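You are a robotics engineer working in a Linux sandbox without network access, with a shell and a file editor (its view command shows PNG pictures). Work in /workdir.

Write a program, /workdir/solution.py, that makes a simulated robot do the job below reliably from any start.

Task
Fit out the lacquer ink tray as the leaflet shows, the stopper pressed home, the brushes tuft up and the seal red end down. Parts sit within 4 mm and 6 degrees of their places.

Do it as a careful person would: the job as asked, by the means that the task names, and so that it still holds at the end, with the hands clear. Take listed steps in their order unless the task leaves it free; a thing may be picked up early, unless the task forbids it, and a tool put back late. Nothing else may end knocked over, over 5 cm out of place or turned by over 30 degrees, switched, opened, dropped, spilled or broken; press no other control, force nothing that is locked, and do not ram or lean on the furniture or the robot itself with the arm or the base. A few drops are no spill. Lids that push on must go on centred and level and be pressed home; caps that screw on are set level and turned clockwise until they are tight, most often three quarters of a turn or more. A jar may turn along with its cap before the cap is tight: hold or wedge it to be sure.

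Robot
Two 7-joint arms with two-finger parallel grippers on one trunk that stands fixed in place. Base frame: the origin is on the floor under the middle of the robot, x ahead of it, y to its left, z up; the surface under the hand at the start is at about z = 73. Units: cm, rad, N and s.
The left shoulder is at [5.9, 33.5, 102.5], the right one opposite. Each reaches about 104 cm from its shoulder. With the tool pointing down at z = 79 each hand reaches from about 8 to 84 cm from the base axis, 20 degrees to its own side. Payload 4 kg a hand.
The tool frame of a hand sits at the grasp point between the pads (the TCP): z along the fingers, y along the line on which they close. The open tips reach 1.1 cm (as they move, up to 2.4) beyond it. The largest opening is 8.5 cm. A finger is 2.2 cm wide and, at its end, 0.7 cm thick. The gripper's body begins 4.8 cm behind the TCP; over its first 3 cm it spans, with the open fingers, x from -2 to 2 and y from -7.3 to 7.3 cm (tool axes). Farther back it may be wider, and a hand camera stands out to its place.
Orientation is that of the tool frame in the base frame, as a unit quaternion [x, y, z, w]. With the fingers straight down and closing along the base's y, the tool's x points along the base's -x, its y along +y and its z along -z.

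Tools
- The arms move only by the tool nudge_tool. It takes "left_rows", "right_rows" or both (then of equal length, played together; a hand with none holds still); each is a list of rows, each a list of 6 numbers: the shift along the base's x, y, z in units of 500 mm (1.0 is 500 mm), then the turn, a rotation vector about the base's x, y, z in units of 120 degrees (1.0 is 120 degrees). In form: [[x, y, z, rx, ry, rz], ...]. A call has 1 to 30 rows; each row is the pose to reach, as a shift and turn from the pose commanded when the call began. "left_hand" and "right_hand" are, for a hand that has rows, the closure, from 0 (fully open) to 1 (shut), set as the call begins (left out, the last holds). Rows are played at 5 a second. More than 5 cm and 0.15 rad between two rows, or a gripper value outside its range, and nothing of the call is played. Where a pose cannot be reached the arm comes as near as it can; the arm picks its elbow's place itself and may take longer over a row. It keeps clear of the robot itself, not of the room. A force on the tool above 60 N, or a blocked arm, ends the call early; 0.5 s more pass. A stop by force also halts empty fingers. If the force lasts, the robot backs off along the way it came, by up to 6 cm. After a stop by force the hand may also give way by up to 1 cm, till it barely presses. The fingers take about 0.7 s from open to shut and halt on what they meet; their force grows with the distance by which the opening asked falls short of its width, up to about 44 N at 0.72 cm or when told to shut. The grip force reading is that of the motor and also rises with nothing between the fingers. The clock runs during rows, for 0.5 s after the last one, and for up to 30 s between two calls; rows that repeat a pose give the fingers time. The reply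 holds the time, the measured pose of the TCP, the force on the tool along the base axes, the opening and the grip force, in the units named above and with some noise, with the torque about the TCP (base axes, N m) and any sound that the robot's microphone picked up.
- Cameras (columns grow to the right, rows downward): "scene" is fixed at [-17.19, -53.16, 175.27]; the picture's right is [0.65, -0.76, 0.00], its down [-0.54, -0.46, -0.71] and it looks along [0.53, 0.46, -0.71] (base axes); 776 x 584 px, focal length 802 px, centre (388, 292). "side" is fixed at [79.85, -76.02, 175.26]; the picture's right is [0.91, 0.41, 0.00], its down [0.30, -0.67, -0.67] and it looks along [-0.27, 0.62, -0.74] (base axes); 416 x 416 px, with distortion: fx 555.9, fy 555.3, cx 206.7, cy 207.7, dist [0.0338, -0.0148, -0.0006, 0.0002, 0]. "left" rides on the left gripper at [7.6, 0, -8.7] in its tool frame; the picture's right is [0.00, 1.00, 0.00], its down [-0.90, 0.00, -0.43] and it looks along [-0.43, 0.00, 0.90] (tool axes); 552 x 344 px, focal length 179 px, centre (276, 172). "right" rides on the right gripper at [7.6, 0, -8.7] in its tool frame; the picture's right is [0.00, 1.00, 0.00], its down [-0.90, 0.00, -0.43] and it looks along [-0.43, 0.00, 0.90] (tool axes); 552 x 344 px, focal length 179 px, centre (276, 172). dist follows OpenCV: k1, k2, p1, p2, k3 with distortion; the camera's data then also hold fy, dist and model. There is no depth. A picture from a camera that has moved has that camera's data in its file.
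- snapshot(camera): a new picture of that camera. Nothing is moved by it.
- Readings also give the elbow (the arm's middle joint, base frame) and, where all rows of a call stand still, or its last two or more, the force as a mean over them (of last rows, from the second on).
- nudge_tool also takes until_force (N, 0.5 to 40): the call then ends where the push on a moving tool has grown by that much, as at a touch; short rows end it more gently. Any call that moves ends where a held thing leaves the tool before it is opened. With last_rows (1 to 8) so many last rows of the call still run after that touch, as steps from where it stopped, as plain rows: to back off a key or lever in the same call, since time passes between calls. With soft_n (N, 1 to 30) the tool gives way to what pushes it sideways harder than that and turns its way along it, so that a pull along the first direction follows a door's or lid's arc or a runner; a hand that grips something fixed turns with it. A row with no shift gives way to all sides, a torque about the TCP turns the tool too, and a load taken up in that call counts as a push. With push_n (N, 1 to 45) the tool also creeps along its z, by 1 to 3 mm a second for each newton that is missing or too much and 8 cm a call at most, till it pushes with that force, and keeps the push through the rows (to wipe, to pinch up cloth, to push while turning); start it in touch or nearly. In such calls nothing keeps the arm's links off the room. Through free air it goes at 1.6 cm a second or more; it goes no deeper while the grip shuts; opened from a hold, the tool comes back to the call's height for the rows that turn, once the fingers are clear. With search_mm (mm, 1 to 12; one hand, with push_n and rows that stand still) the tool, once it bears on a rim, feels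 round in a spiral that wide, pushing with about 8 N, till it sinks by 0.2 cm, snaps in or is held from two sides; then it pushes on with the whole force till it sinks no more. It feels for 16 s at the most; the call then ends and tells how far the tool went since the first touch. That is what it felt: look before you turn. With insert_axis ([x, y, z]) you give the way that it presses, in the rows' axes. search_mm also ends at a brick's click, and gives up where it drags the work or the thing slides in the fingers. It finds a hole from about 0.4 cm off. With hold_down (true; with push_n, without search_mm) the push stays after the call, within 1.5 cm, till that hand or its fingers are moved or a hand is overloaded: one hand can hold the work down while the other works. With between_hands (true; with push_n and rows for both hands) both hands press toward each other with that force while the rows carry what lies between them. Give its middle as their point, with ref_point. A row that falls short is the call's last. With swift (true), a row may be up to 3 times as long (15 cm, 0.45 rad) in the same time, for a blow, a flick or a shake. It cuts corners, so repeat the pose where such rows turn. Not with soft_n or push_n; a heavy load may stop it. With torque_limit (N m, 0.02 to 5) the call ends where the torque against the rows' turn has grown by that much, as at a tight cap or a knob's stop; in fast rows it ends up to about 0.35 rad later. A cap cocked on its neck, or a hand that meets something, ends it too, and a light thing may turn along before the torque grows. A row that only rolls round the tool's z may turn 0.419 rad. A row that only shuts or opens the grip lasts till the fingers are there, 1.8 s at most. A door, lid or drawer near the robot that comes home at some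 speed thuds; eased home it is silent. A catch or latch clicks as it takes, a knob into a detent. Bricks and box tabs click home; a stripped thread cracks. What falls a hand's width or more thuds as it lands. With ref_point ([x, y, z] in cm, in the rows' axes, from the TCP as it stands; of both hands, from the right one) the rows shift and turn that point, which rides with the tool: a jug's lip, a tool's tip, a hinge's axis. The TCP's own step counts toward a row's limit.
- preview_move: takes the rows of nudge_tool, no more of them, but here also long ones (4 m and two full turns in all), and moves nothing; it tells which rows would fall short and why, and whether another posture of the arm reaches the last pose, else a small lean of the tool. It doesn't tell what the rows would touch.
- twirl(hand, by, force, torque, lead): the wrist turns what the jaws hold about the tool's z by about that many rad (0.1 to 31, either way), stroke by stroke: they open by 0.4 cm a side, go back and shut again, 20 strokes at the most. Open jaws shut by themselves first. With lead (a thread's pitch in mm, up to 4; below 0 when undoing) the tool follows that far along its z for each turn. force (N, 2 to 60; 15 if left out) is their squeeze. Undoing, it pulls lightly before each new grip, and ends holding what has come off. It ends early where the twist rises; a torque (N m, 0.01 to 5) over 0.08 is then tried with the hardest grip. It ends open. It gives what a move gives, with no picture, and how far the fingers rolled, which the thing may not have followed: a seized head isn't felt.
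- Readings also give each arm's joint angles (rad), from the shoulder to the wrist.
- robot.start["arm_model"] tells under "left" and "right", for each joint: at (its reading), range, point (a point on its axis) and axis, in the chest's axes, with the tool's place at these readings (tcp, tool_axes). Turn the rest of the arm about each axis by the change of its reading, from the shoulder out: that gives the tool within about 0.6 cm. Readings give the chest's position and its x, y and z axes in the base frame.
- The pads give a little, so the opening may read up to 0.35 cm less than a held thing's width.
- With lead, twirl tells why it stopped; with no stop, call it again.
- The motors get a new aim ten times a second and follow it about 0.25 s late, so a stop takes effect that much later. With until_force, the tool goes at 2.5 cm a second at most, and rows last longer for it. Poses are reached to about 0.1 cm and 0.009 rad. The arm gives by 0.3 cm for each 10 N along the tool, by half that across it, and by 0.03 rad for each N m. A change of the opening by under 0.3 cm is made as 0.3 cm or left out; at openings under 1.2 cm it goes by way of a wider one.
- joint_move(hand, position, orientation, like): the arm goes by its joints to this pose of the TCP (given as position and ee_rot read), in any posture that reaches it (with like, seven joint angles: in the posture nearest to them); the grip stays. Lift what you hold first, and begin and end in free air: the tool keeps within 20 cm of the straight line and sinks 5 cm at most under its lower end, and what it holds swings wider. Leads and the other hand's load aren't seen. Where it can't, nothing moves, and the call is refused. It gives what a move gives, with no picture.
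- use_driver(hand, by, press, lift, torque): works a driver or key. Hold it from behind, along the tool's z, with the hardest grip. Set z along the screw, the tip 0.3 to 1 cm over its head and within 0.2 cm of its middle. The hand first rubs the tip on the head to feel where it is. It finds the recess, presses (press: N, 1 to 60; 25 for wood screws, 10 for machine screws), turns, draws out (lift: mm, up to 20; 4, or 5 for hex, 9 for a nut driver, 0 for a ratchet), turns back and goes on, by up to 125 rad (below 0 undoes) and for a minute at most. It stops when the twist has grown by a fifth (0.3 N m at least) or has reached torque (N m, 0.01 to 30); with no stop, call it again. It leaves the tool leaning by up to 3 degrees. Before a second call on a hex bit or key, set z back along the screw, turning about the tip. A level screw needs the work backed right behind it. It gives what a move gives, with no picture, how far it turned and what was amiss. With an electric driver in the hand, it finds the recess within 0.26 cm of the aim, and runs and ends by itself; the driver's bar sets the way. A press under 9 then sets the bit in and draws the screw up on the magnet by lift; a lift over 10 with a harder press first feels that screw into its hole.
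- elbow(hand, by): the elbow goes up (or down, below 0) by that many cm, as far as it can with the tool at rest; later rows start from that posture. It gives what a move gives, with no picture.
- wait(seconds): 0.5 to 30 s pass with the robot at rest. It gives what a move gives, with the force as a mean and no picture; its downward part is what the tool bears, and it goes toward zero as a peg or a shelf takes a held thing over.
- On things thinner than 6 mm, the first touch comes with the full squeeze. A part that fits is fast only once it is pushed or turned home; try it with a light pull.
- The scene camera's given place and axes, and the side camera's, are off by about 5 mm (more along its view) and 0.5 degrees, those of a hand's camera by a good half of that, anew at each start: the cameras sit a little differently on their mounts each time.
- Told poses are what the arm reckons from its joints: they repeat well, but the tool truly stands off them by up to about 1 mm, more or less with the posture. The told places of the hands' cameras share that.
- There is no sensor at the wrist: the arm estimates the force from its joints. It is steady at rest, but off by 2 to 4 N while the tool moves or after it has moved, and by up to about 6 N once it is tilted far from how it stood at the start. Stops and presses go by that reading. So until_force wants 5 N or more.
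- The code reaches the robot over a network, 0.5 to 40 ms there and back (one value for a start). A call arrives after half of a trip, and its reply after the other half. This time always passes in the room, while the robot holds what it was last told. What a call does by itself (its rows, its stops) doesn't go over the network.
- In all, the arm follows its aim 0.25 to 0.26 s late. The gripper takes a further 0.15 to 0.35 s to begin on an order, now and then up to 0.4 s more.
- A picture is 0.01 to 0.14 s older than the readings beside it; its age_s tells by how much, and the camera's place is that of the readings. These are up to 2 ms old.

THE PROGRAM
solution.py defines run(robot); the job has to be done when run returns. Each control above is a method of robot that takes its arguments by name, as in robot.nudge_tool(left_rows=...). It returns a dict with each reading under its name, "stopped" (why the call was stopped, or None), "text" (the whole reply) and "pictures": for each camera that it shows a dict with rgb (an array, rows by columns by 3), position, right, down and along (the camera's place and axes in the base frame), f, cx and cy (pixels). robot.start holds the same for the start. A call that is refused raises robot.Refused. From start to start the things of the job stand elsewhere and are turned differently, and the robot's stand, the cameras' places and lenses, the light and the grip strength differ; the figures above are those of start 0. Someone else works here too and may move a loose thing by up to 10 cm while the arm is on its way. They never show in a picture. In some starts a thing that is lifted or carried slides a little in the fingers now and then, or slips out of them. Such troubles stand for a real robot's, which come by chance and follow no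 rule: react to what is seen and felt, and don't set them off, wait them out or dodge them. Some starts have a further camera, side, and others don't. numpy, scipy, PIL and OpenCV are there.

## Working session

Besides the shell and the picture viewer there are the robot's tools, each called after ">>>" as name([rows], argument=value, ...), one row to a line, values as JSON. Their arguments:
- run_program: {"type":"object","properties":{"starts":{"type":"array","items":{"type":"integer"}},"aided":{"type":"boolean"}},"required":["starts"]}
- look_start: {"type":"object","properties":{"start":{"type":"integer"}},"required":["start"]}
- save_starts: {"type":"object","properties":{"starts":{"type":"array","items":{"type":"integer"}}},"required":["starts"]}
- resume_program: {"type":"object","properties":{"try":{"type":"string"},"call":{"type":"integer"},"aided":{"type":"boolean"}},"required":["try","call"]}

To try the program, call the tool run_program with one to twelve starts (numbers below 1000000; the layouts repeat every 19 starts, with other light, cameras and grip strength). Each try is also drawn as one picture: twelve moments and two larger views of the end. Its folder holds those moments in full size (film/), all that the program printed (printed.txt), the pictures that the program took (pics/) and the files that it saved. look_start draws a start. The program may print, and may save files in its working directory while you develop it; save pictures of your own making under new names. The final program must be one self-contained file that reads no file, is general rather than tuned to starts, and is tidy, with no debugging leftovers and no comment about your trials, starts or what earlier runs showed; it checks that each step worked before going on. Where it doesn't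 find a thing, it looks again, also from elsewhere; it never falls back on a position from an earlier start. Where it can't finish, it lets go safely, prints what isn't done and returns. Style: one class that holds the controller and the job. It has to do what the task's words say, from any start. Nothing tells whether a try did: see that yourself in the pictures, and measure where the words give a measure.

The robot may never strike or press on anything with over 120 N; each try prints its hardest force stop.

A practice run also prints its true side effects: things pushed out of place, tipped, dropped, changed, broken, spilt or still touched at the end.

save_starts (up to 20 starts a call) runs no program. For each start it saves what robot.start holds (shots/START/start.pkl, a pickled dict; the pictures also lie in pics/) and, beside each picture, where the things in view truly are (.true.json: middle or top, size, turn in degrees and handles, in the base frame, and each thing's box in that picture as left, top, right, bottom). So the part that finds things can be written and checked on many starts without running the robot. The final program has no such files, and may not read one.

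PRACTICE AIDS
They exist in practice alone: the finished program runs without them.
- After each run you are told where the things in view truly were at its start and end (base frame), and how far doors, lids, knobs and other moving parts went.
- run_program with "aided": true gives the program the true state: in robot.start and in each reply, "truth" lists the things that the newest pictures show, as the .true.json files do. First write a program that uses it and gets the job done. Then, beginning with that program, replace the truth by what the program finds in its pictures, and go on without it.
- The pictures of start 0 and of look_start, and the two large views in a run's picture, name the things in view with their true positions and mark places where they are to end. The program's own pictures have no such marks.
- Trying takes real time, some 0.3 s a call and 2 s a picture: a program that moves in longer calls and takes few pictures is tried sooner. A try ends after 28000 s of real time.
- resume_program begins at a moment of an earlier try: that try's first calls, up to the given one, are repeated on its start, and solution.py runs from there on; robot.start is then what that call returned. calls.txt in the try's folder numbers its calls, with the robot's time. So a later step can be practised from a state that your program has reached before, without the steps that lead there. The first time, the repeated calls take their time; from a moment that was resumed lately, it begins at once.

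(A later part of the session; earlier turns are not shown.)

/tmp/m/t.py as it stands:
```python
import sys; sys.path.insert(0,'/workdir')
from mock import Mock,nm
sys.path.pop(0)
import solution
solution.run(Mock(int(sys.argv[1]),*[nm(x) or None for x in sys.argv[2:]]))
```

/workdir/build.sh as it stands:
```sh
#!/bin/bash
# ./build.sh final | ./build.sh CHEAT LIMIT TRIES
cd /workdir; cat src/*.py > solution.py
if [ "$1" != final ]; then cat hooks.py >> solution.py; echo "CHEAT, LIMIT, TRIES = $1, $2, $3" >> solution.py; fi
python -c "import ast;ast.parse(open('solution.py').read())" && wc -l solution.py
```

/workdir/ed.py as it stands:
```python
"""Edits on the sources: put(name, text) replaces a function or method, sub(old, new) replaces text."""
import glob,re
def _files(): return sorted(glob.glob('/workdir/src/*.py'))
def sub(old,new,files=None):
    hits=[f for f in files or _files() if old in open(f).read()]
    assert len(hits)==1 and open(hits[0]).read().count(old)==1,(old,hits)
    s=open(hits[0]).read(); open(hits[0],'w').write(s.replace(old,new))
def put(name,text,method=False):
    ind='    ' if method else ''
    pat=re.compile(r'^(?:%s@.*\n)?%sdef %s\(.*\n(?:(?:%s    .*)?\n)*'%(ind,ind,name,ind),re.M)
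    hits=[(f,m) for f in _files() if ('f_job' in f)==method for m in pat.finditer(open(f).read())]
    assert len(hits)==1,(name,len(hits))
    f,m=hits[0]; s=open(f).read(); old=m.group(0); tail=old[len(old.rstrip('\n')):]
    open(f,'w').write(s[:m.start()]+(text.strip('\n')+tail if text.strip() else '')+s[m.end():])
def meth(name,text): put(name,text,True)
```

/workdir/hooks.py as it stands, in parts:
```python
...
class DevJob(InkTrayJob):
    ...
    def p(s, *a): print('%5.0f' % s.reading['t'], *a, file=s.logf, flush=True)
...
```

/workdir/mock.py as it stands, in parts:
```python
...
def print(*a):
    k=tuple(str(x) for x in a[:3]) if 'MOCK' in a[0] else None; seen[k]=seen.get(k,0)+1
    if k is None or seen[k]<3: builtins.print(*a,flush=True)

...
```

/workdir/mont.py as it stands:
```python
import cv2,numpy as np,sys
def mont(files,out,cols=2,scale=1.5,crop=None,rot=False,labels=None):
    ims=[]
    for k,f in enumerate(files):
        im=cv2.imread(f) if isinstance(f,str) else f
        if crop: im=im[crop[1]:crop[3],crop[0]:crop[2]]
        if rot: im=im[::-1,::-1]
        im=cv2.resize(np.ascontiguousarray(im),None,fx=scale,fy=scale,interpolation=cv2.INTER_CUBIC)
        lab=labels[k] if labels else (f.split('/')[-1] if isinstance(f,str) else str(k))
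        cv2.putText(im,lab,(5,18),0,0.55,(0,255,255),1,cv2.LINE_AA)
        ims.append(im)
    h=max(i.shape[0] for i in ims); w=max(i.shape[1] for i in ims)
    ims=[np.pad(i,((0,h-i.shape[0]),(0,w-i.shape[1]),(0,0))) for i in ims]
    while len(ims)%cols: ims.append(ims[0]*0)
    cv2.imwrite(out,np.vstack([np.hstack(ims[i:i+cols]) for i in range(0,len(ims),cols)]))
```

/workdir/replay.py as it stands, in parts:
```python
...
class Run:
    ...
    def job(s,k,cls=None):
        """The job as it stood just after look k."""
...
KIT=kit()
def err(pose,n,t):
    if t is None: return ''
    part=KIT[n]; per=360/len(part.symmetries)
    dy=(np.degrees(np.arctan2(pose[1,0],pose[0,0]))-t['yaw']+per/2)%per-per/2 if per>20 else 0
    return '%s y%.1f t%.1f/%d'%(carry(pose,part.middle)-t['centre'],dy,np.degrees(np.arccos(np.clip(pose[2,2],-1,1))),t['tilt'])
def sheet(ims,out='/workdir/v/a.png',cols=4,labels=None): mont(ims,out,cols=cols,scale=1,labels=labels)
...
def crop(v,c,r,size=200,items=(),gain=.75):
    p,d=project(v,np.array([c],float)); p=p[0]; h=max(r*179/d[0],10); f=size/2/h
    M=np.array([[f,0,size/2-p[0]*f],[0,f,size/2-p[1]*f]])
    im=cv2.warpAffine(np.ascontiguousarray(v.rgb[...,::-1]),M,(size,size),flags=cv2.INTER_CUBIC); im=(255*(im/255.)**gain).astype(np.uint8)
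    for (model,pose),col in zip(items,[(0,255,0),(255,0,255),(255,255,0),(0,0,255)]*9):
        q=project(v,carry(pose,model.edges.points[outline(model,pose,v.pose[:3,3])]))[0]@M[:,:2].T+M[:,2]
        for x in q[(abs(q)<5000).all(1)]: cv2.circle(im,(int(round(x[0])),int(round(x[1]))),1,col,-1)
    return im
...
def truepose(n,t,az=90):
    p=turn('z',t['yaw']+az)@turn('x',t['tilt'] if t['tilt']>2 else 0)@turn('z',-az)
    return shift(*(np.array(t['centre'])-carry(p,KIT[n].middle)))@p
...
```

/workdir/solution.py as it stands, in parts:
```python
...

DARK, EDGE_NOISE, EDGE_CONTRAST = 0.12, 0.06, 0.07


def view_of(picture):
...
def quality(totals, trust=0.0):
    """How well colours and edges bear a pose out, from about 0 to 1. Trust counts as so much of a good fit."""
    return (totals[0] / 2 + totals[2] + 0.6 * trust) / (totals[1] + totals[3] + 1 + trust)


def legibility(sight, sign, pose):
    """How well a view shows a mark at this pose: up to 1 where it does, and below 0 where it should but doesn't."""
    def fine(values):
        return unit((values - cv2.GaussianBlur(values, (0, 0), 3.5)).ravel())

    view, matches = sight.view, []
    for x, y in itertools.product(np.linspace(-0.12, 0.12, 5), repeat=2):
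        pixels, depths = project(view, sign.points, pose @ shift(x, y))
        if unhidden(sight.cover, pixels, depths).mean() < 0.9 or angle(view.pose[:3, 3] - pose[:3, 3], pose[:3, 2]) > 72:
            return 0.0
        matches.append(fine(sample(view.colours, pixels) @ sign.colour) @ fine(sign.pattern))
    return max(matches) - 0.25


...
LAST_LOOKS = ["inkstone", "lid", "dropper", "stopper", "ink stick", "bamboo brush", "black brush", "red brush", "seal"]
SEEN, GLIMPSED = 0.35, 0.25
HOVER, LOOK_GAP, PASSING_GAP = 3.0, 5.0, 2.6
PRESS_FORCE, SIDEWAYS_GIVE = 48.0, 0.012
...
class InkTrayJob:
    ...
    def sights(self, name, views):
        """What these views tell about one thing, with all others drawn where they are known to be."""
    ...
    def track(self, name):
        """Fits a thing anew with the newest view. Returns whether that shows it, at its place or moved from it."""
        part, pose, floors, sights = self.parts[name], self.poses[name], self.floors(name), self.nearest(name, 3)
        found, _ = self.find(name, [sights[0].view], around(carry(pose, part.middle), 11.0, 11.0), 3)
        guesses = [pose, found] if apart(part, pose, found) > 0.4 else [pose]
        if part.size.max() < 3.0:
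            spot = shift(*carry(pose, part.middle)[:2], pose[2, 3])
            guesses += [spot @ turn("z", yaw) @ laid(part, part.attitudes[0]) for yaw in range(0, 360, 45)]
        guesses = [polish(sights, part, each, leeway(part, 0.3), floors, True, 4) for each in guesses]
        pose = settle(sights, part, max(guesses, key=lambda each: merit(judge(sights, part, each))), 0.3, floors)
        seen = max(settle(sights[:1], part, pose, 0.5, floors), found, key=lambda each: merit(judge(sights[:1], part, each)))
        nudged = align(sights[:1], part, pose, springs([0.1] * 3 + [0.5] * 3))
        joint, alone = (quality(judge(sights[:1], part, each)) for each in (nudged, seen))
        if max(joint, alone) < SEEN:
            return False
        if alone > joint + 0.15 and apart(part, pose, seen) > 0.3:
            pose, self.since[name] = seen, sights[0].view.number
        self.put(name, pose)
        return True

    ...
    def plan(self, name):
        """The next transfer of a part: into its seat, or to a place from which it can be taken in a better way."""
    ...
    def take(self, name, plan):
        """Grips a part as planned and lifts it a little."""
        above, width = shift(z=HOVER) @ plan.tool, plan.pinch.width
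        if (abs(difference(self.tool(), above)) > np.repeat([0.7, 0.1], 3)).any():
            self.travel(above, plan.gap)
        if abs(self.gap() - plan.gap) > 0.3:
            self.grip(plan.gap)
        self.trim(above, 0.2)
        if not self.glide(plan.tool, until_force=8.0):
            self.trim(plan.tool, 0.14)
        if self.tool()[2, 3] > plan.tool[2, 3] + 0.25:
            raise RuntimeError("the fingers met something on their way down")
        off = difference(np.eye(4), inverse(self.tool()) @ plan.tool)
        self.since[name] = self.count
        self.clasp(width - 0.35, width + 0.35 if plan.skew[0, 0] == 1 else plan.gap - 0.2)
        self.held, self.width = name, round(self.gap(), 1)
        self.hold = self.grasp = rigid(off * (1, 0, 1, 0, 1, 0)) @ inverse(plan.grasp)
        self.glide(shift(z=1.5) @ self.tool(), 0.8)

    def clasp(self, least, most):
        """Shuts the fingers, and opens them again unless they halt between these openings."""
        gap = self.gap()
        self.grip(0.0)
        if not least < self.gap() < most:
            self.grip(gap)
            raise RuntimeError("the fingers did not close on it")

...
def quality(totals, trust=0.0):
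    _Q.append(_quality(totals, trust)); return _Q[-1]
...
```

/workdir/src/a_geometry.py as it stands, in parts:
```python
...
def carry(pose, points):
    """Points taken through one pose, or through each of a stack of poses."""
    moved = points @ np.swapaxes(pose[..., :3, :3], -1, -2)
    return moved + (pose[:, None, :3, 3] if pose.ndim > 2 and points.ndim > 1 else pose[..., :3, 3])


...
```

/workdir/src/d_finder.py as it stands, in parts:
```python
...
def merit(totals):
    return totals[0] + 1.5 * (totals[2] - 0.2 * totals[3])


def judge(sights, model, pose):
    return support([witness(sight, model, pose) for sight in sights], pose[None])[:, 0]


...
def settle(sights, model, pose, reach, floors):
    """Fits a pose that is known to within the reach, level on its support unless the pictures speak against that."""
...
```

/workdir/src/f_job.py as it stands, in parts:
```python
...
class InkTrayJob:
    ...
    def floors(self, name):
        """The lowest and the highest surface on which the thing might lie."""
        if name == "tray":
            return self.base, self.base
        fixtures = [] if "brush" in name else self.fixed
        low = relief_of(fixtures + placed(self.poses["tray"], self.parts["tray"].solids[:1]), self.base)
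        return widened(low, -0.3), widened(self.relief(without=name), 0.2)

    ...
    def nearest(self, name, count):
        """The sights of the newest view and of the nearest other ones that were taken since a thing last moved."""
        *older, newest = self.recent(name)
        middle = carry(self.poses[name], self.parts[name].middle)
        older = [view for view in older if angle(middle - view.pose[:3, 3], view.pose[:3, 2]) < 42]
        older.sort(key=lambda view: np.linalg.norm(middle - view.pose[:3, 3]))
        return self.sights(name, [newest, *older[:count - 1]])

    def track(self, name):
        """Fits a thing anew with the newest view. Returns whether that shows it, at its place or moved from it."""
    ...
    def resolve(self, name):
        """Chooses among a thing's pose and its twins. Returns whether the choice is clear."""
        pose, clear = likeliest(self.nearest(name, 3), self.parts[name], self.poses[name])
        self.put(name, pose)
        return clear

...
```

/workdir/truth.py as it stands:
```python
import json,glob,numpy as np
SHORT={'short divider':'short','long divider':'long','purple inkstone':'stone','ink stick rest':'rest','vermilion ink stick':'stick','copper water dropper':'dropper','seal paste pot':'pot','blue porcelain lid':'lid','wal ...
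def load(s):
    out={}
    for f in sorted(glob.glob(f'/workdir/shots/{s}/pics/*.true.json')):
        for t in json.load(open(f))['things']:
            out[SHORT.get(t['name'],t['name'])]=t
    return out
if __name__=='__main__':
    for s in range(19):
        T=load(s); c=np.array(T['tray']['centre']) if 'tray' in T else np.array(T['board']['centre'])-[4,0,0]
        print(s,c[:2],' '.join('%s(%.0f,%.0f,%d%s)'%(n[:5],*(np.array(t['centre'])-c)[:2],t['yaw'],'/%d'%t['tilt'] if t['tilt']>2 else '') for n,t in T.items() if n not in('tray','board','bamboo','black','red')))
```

```bash
cd /tmp/m && grep -E "find|track" log.txt | sed -n '13,30p' | cut -c1-150; awk '$1>=540 && $1<=700' log.txt | grep -E "take|track|resolve|===|!!" | cut -c1-150; cd /workdir; python - <<'E'
from truth import load
T=load(4); 
for k in T:
    if 'divider' in k or k in('long','board','stick'): print(k,T[k]['centre'],T[k]['yaw'],T[k]['tilt'])
E
```

```text
   40 find black brush 10 q 0.60 
   40 find red brush 10 q 0.65 
   40 find long divider 10 q 0.31 
   40 find short divider 10 q 0.44 
   40 find stopper 10 q 0.60 
   46   track short divider True [0.5 0.5 0.5] 
   49   track short divider True [0.55 0.54 0.55] 
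   64   track long divider False [0.25 0.25 0.25] 
   73 find long divider 3 q 0.45 
   81   track long divider False [0.25 0.24 0.25] 
  116 find long divider 9 q 0.30 
  122   track long divider False [0.28 0.28 0.28] 
  155 find long divider 9 q 0.30 
  160   track long divider False [0.24 0.24 0.24] 
  170 find long divider 3 q 0.44 
  178   track long divider False [0.24 0.24 0.24] 
  213 find long divider 9 q 0.29 
  219   track long divider False [0.28 0.29 0.28] 
  541   track ink stick True [0.77 0.77 0.77] 
  541   resolve ink stick False 
  544   track ink stick True [0.81 0.81 0.81] 
  544   resolve ink stick False 
  550   track ink stick True [0.72 0.87 0.87] 
  550   resolve ink stick False 
  550 take ink stick left cost 5.2 lean 24 gap 3.8000000000000003  grasp [ 0.    1.74 -1.63] [0.   0.26 0.97] 
  554 !! set down ink stick
  563 === attempt ink stick
  566   track ink stick True [0.9 0.9 0.9] 
  566   resolve ink stick False 
  570   track ink stick True [0.86 0.86 0.86] 
  570   resolve ink stick False 
  577   track ink stick True [0.86 0.86 0.86] 
  577   resolve ink stick False 
  584   track ink stick True [0.86 0.86 0.86] 
  584   resolve ink stick False 
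  584 take ink stick left cost 5.6 lean 45 gap 3.8000000000000003  grasp [-0.   -0.07 -1.13] [-0.   -0.71  0.71] 
  587 !! set down ink stick
  588 !! swing ink stick
  604 === attempt ink stick
  609   track ink stick True [0.93 0.93 0.93] 
  609   resolve ink stick False 
  618   track ink stick True [0.85 0.85 0.85] 
  618   resolve ink stick False 
  626   track ink stick True [0.9 0.9 0.9] 
  626   resolve ink stick False 
  634   track ink stick True [0.72 0.91 0.91] 
  634   resolve ink stick False 
  641   track ink stick True [0.89 0.89 0.9 ] 
  641   resolve ink stick False 
  648   track ink stick True [0.9  0.91 0.9 ] 
  648   resolve ink stick False 
  655   track ink stick True [0.89 0.89 0.89] 
  655   resolve ink stick False 
  655 !! FAIL ink stick it does not stay in its place
  656 === attempt ink stick
  665   track ink stick True [0.86 0.86 0.86] 
  665   resolve ink stick False 
  674   track ink stick True [0.92 0.92 0.92] 
  674   resolve ink stick False 
  682   track ink stick True [0.81 0.86 0.85] 
  682   resolve ink stick False 
  690   track ink stick True [0.89 0.89 0.89] 
  690   resolve ink stick False 
long [60.3, -15.7, 74.6] 93.0 0
stick [54.0, 12.1, 74.9] -71.0 19
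board [45.0, -8.0, 75.0] -90.0 0
```

```bash
cd /workdir && cat > t_track.py <<'E'
from replay import *
import dev
from multiprocessing import Pool
Q=[]; _q=dev.quality
def q(t,trust=0.): Q.append(t); return _q(t,trust)
dev.quality=q
def one(name):
    r=Run(name); out=[]
    for k,st in enumerate(r.S):
        n=st['name']
        if st['tag'] not in('peek','approach') or not n or (len(sys.argv)>2 and not any(a in n for a in sys.argv[2:])) or n in st['done']: continue
        t=st['truth'].get(n); j=r.job(k); j.missing.discard(n)
        if t is None or np.linalg.norm(carry(j.poses[n],KIT[n].middle)-t['centre'])>4 or j.since[n]>k: continue
        e0=np.linalg.norm(carry(j.poses[n],KIT[n].middle)-t['centre']); ok=j.track(n); a,b=Q[-2:]; moved=j.since[n]!=st['since'][n]; cl=j.resolve(n)
        e=np.linalg.norm(carry(j.poses[n],KIT[n].middle)-t['centre'])
        if not ok or e>.25 or moved or _q(a)<.45 or len(sys.argv)>2: out.append('%s %3d %-4s %-8s %d was %.1f q %.2f/%.2f e %.2f %s%s %s'%(name[-2:],k,st['tag'][:4],n[:8],ok,e0,_q(a),_q(b),a[2]/(a[3]+.1),'M'*int(moved),'?'*int(not cl),err(j.poses[n],n,t)))
    return '\n'.join(out)
with Pool(2) as p:
    for x in p.imap(one,[os.path.basename(d) for d in sorted(glob.glob('runs/'+sys.argv[1]))]): print(x,flush=True)
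E
time ./py t_track.py '011*' 2>&1 | cut -c1-120
```

```text
19  57 peek stopper  1 was 0.5 q 0.42/0.42 e 0.44  [ 0.16 -0.09  0.04] y0.0 t94.0/94
19  68 peek stopper  1 was 0.6 q 0.37/0.37 e 0.38  [ 0.15 -0.13  0.04] y0.0 t94.0/94
19  88 appr ink stic 1 was 0.1 q 0.45/0.44 e 0.85  [ 0.02 -0.08  0.  ] y0.0 t0.0/0
20  44 appr dropper  1 was 0.2 q 0.46/0.71 e 0.34 M? [-0.27 -0.04  0.05] y-1.6 t0.0/0
20  92 appr bamboo b 1 was 0.1 q 0.44/0.46 e 0.53  [-0.01 -0.09  0.08] y0.0 t0.0/0
21  54 peek stopper  1 was 0.7 q 0.44/0.44 e 0.39  [ 0.01 -0.08  0.04] y0.0 t94.0/94
21  55 peek stopper  1 was 0.7 q 0.41/0.42 e 0.39  [ 0.02 -0.11  0.04] y0.0 t94.0/94
21  85 appr bamboo b 1 was 0.0 q 0.43/0.50 e 0.54  [ 0.01 -0.04  0.02] y0.0 t0.0/0
21 102 peek black br 1 was 3.6 q 0.27/0.37 e 0.56  [-0.63 -3.78  4.6 ] y0.0 t0.0/64
21 103 peek black br 0 was 3.6 q 0.12/0.34 e 0.38  [ 0.07 -0.21 -3.6 ] y0.0 t90.0/64
21 119 peek red brus 1 was 0.1 q 0.41/0.44 e 0.64  [-0.    0.02  0.06] y0.0 t0.1/0
23  18 peek short di 1 was 0.1 q 0.40/0.40 e 0.78  [-0.04 -0.04 -0.01] y-0.1 t0.1/0
23  20 peek short di 1 was 3.3 q 0.76/0.76 e 0.89 ? [-0.1   0.11  0.65] y0.0 t0.0/7
23  21 peek short di 1 was 3.3 q 0.79/0.78 e 0.91 ? [-0.11  0.1   0.65] y0.3 t0.0/7
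23  22 peek short di 1 was 0.1 q 0.43/0.43 e 0.84  [-0.04 -0.02  0.02] y-0.4 t6.7/7
23  27 peek long div 0 was 0.3 q 0.33/0.33 e 0.85 ? [ 0.24  0.04 -0.11] y0.2 t27.1/0
23  39 appr rest     1 was 2.9 q -0.01/0.63 e 0.22 M [-0.   -0.04 -0.  ] y0.2 t0.0/0
23  66 peek stopper  1 was 0.4 q 0.42/0.46 e 0.40  [-0.01 -0.12  0.04] y0.0 t94.0/94
23  67 peek stopper  1 was 0.4 q 0.44/0.46 e 0.44  [ 0.03 -0.17  0.03] y0.0 t94.0/94
26  55 peek stopper  1 was 0.7 q 0.42/0.44 e 0.42  [ 0.15 -0.26  0.04] y0.0 t94.0/94
26  56 peek stopper  1 was 0.7 q 0.45/0.46 e 0.44  [-0.01 -0.03  0.04] y0.0 t94.0/94
26 126 peek black br 0 was 3.6 q 0.28/0.28 e 0.41  [-2.38  2.67  0.01] y0.0 t90.0/90
31  50 peek lid      1 was 0.1 q 0.89/0.71 e 0.85  [0.01 0.1  0.52] y0.0 t0.0/0
real	3m25.721s
user	6m5.813s
sys	0m1.093s
```

```bash
cd /workdir && cat > /tmp/g.py <<'E'
from replay import *
r=Run('011_start23'); n='long divider'; k=27; j=r.job(k); t=r.S[k]['truth'][n]; p0=j.poses[n]; S=j.nearest(n,3); tp=truepose(n,t)
j.track(n); j.resolve(n)
fl=j.floors(n); lv=settle(S,KIT[n],tp,.2,fl)
for nm_,p in (('true',tp),('settled from true',lv),('got',j.poses[n])): print(nm_,err(p,n,t),[judge([s],KIT[n],p) for s in S],merit(judge(S,KIT[n],p)))
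v=S[0].view; c=np.array(t['centre'])
ims=[crop(v,c+(0,y,0),5,400,it) for y,it in ((-5,[]),(-5,[(KIT[n],tp)]),(5,[(KIT[n],tp)]))]
sheet(ims,cols=3)
E
./py /tmp/g.py
```

```text
true [0. 0. 0.] y0.0 t0.0/0 [array([-1.89, 21.76, 13.42, 15.64]), array([10.05, 16.84, 30.28, 41.72]), array([2.15, 8.79, 4.26, 7.08])] 62.92293790858926
settled from true [-0.   -0.01  0.01] y-0.0 t0.0/0 [array([-1.93, 21.76, 13.68, 15.94]), array([ 9.99, 16.84, 30.29, 41.73]), array([2.13, 8.79, 4.26, 7.08])] 63.10845091940965
got [ 0.24  0.04 -0.11] y0.2 t27.1/0 [array([-0.95, 22.28, 13.26, 15.82]), array([11.11, 22.89, 21.88, 39.97]), array([2.17, 9.85, 4.  , 6.84])] 52.26251572025831
```

View /workdir/v/a.png

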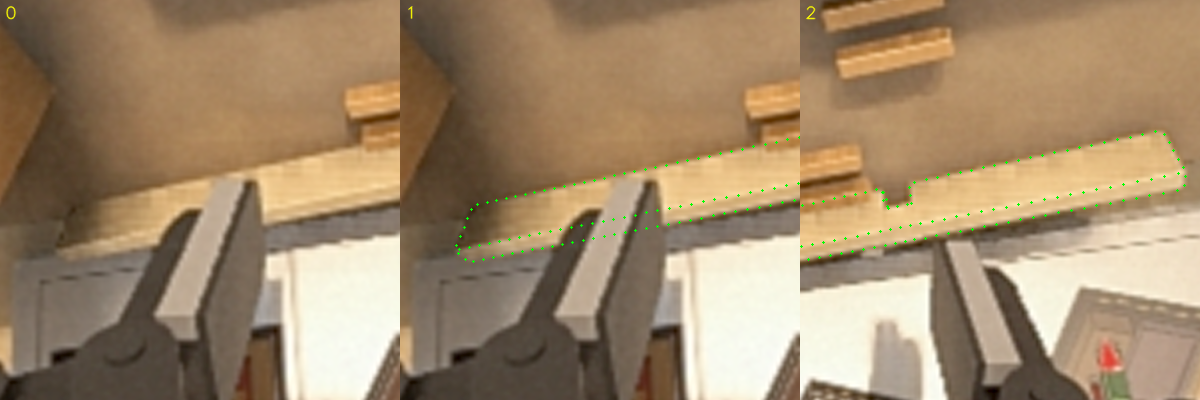

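```bash
cd /workdir && cat > /tmp/g.py <<'E'
from replay import *
import dev
r=Run('011_start23'); n='long divider'; k=27; j=r.job(k); t=r.S[k]['truth'][n]; p0=j.poses[n]; S=j.nearest(n,3); part=KIT[n]
print('start',err(p0,n,t))
P=dev.polish; A=dev.align
def pol(s,m,p,sp,f=None,level=False,rounds=9):
    q=P(s,m,p,sp,f,level,rounds); print('polish',len(s),level,rounds,err(p,n,t),'->',err(q,n,t),round(merit(judge(S,part,q)),1)); return q
def al(s,m,p,*a):
    q=A(s,m,p,*a); print('align',len(s),err(q,n,t),round(merit(judge(S,part,q)),1)); return q
dev.polish=pol; dev.align=al
j.track(n)
E
./py /tmp/g.py | cut -c1-150 | sed -n '1p;9,22p'
```

```text
start [ 0.24  0.04 -0.11] y0.2 t27.1/0
align 1 [ 1.05 11.61 -0.  ] y-3.6 t0.0/0 -0.5
align 1 [ 0.96 11.68 -0.27] y0.4 t16.5/0 12.8
polish 1 False 9 [-0.42 -0.    0.4 ] y-0.3 t0.0/0 -> [-0.52  0.09  0.47] y0.8 t9.8/0 18.6
polish 1 True 6 [-0.42 -0.    0.4 ] y-0.3 t0.0/0 -> [-0.19 -0.02  0.16] y-0.1 t0.0/0 54.0
polish 1 True 6 [-0.52  0.09  0.47] y0.9 t0.0/0 -> [-0.22 -0.04  0.2 ] y-0.2 t0.0/0 50.8
align 1 [ 0.   -0.01  0.  ] y-0.1 t0.0/0 62.9
align 1 [-0.6   0.09  0.67] y2.9 t14.8/0 19.6
polish 3 True 4 [ 0.24  0.04 -0.11] y0.2 t27.1/0 -> [0.12 0.02 0.1 ] y0.5 t27.1/0 47.9
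polish 3 True 4 [ 0.   -0.01  0.  ] y-0.1 t0.0/0 -> [-0.    0.03  0.05] y0.3 t0.0/0 67.0
polish 3 False 9 [-0.    0.03  0.05] y0.3 t0.0/0 -> [-0.    0.02  0.07] y0.6 t1.1/0 66.9
polish 3 True 6 [-0.    0.03  0.05] y0.3 t0.0/0 -> [0.01 0.02 0.04] y0.4 t0.0/0 67.3
polish 3 True 6 [-0.    0.02  0.07] y0.6 t0.0/0 -> [0.01 0.02 0.05] y0.4 t0.0/0 67.7
align 3 [-0.   -0.01  0.01] y-0.0 t0.0/0 63.1
align 3 [-0.01 -0.01  0.02] y-0.1 t1.3/0 62.0
```

```bash
cd /workdir && cat > /tmp/e.py <<'E'
from ed import *
sub('''def legibility(sight''','''def borne_out(totals):
    """Whether a pose fits well, or at least its edges do where the colours say little."""
    return quality(totals) > SEEN or quality(totals) > 0.15 and totals[2] > 0.65 * totals[3] + 1.5


def legibility(sight''')
sub('''SEEN, GLIMPSED = 0.35, 0.25
''','')
sub('''DARK, EDGE_NOISE, EDGE_CONTRAST = 0.12, 0.06, 0.07
''','''DARK, EDGE_NOISE, EDGE_CONTRAST = 0.12, 0.06, 0.07
SEEN, GLIMPSED = 0.35, 0.25
''')
sub('''        joint, alone = (quality(judge(sights[:1], part, each)) for each in (nudged, seen))
        if max(joint, alone) < SEEN:
            return False
        if alone > joint + 0.15 and''','''        joint, alone = (judge(sights[:1], part, each) for each in (nudged, seen))
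        if not (borne_out(joint) or borne_out(alone)):
            return False
        if quality(alone) > quality(joint) + 0.15 and''')
sub('''        self.since[name] = self.count
        self.clasp(width - 0.35, width + 0.35 if plan.skew[0, 0] == 1 else plan.gap - 0.2)
''','''        self.since[name] = self.count
        self.missing.add(name)
        self.clasp(width - 0.35, width + 0.35 if plan.skew[0, 0] == 1 else plan.gap - 0.2)
        self.missing.discard(name)
''')
E
./py /tmp/e.py; sed -i 's/a,b=Q\[-2:\]/a,b=Q[-1],Q[-2]/' t_track.py; ./build.sh False 1300 5; cd /tmp/m && cp /workdir/solution.py . && timeout 60 python t.py 4; tail -3 log.txt | cut -c1-100
```

```text
1974 solution.py
  112     travel r [ 56.05 -35.99  97.9 ] [-0. -0. -1.] miss [-0.  0.  0.] [-0.  0.  0.] q [-0.41  0
  112   look 32 overlook r
  114     travel r [ 56.02 -19.99  97.9 ] [-0. -0. -1.] miss [ 0.01 -0.01  0.  ] [-0.  0.  0.] q [-0
```

```bash
cd /tmp/m && grep -E "track|!!|find long" log.txt | cut -c1-120
```

```text
   40 find long divider 10 q 0.31 
   46   track short divider True [0.5 0.5 0.5 0.5] 
   49   track short divider True [0.55 0.54 0.55 0.54] 
   64   track long divider False [0.25 0.25 0.25 0.25 0.25] 
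   64 !! search long divider 0
   73 find long divider 3 q 0.45 
   81   track long divider False [0.25 0.24 0.24 0.25 0.25] 
   81 !! search long divider 1
```

>>> run_program(starts=[23,20,31], aided=true)

```text
start 23: the program ran to its end; ended at 752 s after 431 calls; force stops 0; side effects: none; picture: runs/013_start23/film.png
truly, at the start (base frame, cm): short divider middle [55.0, -8.0, 74.6], turned -90.0 degrees; long divider middle [60.3, -15.7, 74.6], turned 93.0 degrees; purple inkstone middle [37.5, 8.5, 75.1], turned -90.0 degrees; ink stick rest middle [35.0, 19.6, 75.1], turned -32.0 degrees; vermilion ink stick middle [54.0, 12.1, 74.9], turned -71.0 degrees; copper water dropper middle [50.4, 21.7, 75.6], turned -13.0 degrees; seal paste pot middle [47.6, -39.7, 75.1], turned 82.0 degrees; blue porcelain lid middle [37.9, -40.5, 75.2], turned -95.0 degrees; walnut brush stand middle [40.0, -23.0, 75.7], turned -90.0 degrees; bamboo writing brush middle [55.0, -25.0, 83.8], turned -90.0 degrees; black writing brush middle [55.0, -31.0, 83.0], turned -90.0 degrees; red writing brush middle [55.0, -37.0, 82.1], turned -90.0 degrees; green stone seal middle [32.6, -29.0, 77.0], turned -131.0 degrees; brass stopper middle [50.1, 4.4, 74.6], turned 145.0 degrees; lacquer ink tray middle [41.0, -8.0, 74.9], turned -90.0 degrees; ink kit board middle [45.0, -8.0, 75.0], turned -90.0 degrees
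truly, at the end (base frame, cm): short divider middle [43.6, -5.7, 75.2], turned -90.0 degrees; long divider middle [41.1, -5.6, 75.2], turned 0.0 degrees; purple inkstone middle [37.9, -8.8, 75.7], turned -91.0 degrees; ink stick rest middle [37.9, -2.4, 75.7], turned -90.0 degrees; vermilion ink stick middle [37.9, -2.4, 77.1], turned -90.0 degrees; copper water dropper middle [46.5, -9.2, 76.2], turned -87.0 degrees; seal paste pot middle [46.8, -2.4, 75.7], turned 111.0 degrees; blue porcelain lid middle [46.7, -2.4, 77.7], turned -65.0 degrees; walnut brush stand middle [41.1, -14.6, 76.3], turned -90.0 degrees; bamboo writing brush middle [47.4, -14.6, 84.9], turned -76.0 degrees; black writing brush middle [43.2, -14.6, 84.1], turned -45.0 degrees; red writing brush middle [38.9, -14.5, 83.2], turned -30.0 degrees; green stone seal middle [34.8, -14.5, 78.5], turned -1.0 degrees; brass stopper middle [46.5, -9.1, 78.4], turned -67.0 degrees; striped cloth middle [46.5, 41.3, 75.7], its own corners [[56.4, 46.1, 74.8], [59.6, 41.6, 74.4], [37.5, 29.5, 73.0], [36.9, 46.4, 73.0]], 29% lying open; cloth box middle [40.0, 76.5, 75.5], turned -90.0 degrees
The ink tray is fitted out.
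9 events, t 751.5 cpu 139

start 20: the program ran to its end; ended at 731 s after 447 calls; force stops 0; side effects: none; picture: runs/013_start20/film.png
truly, at the start (base frame, cm): short divider middle [60.0, 2.0, 74.6], turned -90.0 degrees; long divider middle [64.0, 2.0, 74.6], turned -90.0 degrees; purple inkstone middle [42.5, 18.5, 75.1], turned -90.0 degrees; ink stick rest middle [38.4, 31.5, 75.1], turned 82.0 degrees; vermilion ink stick middle [64.6, 18.1, 74.6], turned -7.0 degrees; copper water dropper middle [57.0, 32.4, 75.6], turned 42.0 degrees; seal paste pot middle [34.9, -21.8, 75.1], turned 76.0 degrees; blue porcelain lid middle [46.3, -23.5, 75.2], turned 115.0 degrees; walnut brush stand middle [45.0, -13.0, 75.7], turned -90.0 degrees; bamboo writing brush middle [60.0, -15.0, 83.8], turned -90.0 degrees; black writing brush middle [60.0, -21.0, 83.0], turned -90.0 degrees; red writing brush middle [60.0, -27.0, 82.1], turned -90.0 degrees; green stone seal middle [60.4, -30.7, 77.0], turned 11.0 degrees; brass stopper middle [50.9, 23.8, 74.6], turned 105.0 degrees; lacquer ink tray middle [46.0, 2.0, 74.9], turned -90.0 degrees; ink kit board middle [50.0, 2.0, 75.0], turned -90.0 degrees
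truly, at the end (base frame, cm): short divider middle [48.6, 4.3, 75.2], turned -90.0 degrees; long divider middle [46.1, 4.3, 75.2], turned 0.0 degrees; purple inkstone middle [42.9, 1.1, 75.7], turned -89.0 degrees; ink stick rest middle [42.9, 7.5, 75.7], turned 89.0 degrees; vermilion ink stick middle [42.8, 7.5, 77.1], turned -91.0 degrees; copper water dropper middle [51.8, 1.0, 76.2], turned -84.0 degrees; seal paste pot middle [51.7, 7.5, 75.7], turned 106.0 degrees; blue porcelain lid middle [51.7, 7.6, 77.7], turned 153.0 degrees; walnut brush stand middle [46.0, -4.6, 76.3], turned -91.0 degrees; bamboo writing brush middle [52.3, -4.7, 84.9], turned -61.0 degrees; black writing brush middle [48.1, -4.6, 84.1], turned -31.0 degrees; red writing brush middle [43.8, -4.5, 83.2], turned -46.0 degrees; green stone seal middle [39.7, -4.5, 78.5], turned 180.0 degrees; brass stopper middle [51.7, 1.1, 78.4], turned -122.0 degrees; striped cloth middle [51.5, 51.3, 75.7], its own corners [[61.4, 56.1, 74.8], [64.6, 51.6, 74.4], [42.5, 39.5, 73.0], [41.9, 56.4, 73.0]], 29% lying open
The ink tray is fitted out.
10 events, t 730.7 cpu 135

start 31: the program ran to its end; ended at 674 s after 404 calls; force stops 0; side effects: none; picture: runs/013_start31/film.png
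truly, at the start (base frame, cm): short divider middle [64.7, -22.3, 74.6], turned -98.0 degrees; long divider middle [64.0, 2.0, 74.6], turned -90.0 degrees; purple inkstone middle [35.6, 21.9, 75.1], turned 95.0 degrees; ink stick rest middle [41.0, 32.8, 75.1], turned -66.0 degrees; vermilion ink stick middle [52.5, 19.9, 74.6], turned -19.0 degrees; copper water dropper middle [45.6, 16.2, 75.6], turned -9.0 degrees; seal paste pot middle [38.5, -24.9, 75.1], turned 150.0 degrees; blue porcelain lid middle [47.0, -30.1, 75.2], turned -178.0 degrees; walnut brush stand middle [43.1, -12.0, 75.7], turned -80.0 degrees; bamboo writing brush middle [60.0, -15.0, 83.8], turned -90.0 degrees; black writing brush middle [60.0, -21.0, 83.0], turned -90.0 degrees; red writing brush middle [60.0, -27.0, 82.1], turned -90.0 degrees; green stone seal middle [64.4, -10.0, 77.0], turned -82.0 degrees; brass stopper middle [57.7, 17.0, 74.6], turned -170.0 degrees; lacquer ink tray middle [46.0, 2.0, 74.9], turned -90.0 degrees; ink kit board middle [50.0, 2.0, 75.0], turned -90.0 degrees
truly, at the end (base frame, cm): short divider middle [48.6, 4.4, 75.2], turned -90.0 degrees; long divider middle [46.1, 4.4, 75.2], turned 0.0 degrees; purple inkstone middle [42.8, 1.3, 75.7], turned -90.0 degrees; ink stick rest middle [42.8, 7.6, 75.7], turned -90.0 degrees; vermilion ink stick middle [42.8, 7.6, 77.1], turned -90.0 degrees; copper water dropper middle [51.8, 1.2, 76.2], turned -90.0 degrees; seal paste pot middle [51.9, 7.6, 75.7], turned 165.0 degrees; blue porcelain lid middle [52.0, 7.5, 77.7], turned -147.0 degrees; walnut brush stand middle [46.1, -4.6, 76.3], turned -90.0 degrees; bamboo writing brush middle [52.4, -4.6, 84.9], turned 135.0 degrees; black writing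 brush middle [48.1, -4.7, 84.1], turned 75.0 degrees; red writing brush middle [44.0, -4.6, 83.2], turned -75.0 degrees; green stone seal middle [39.8, -4.6, 78.5], turned -90.0 degrees; brass stopper middle [51.8, 1.3, 78.4], turned -39.0 degrees; striped cloth middle [51.5, 51.3, 75.7], its own corners [[61.4, 56.1, 74.8], [64.6, 51.6, 74.4], [42.5, 39.5, 73.0], [41.9, 56.4, 73.0]], 29% lying open
The ink tray is fitted out.
5 events, t 673.7 cpu 125
```

```bash
cd /workdir; ls runs | tail -8; for s in 23 20 31; do echo == $s; cat runs/013_start$s/events.txt | cut -c1-220; done; wc -l src/*.py hooks.py
```

```text
011_start21
011_start23
011_start26
011_start31
012_start1
013_start20
013_start23
013_start31
== 23
0 swing 
207 FAIL rest it slipped from the fingers
208 search rest 0
381 set down stopper
428 probes stopper 2
551 probes bamboo brush 4
694 unseated black brush
695 unseated black brush
736 unseated black brush
== 20
229 FAIL pot it slipped from the fingers
229 search pot 0
338 slid lid [0.05 0.01 0.29] -0.6
430 FAIL ink stick it slipped from the fingers
431 search ink stick 0
554 unseated black brush
595 unseated red brush
645 unseated dropper
646 twin wrong dropper False 126
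663 unseated dropper
== 31
182 slid inkstone [0.03 0.02 0.17] -0.2
347 set down stopper
521 probes bamboo brush 4
616 slid seal [ 0.01  0.03 -0.  ] -1.9
657 unseated black brush
   286 src/a_geometry.py
   214 src/b_models.py
   136 src/c_vision.py
   302 src/d_finder.py
   119 src/e_planner.py
   787 src/f_job.py
   129 hooks.py
  1973 total
```

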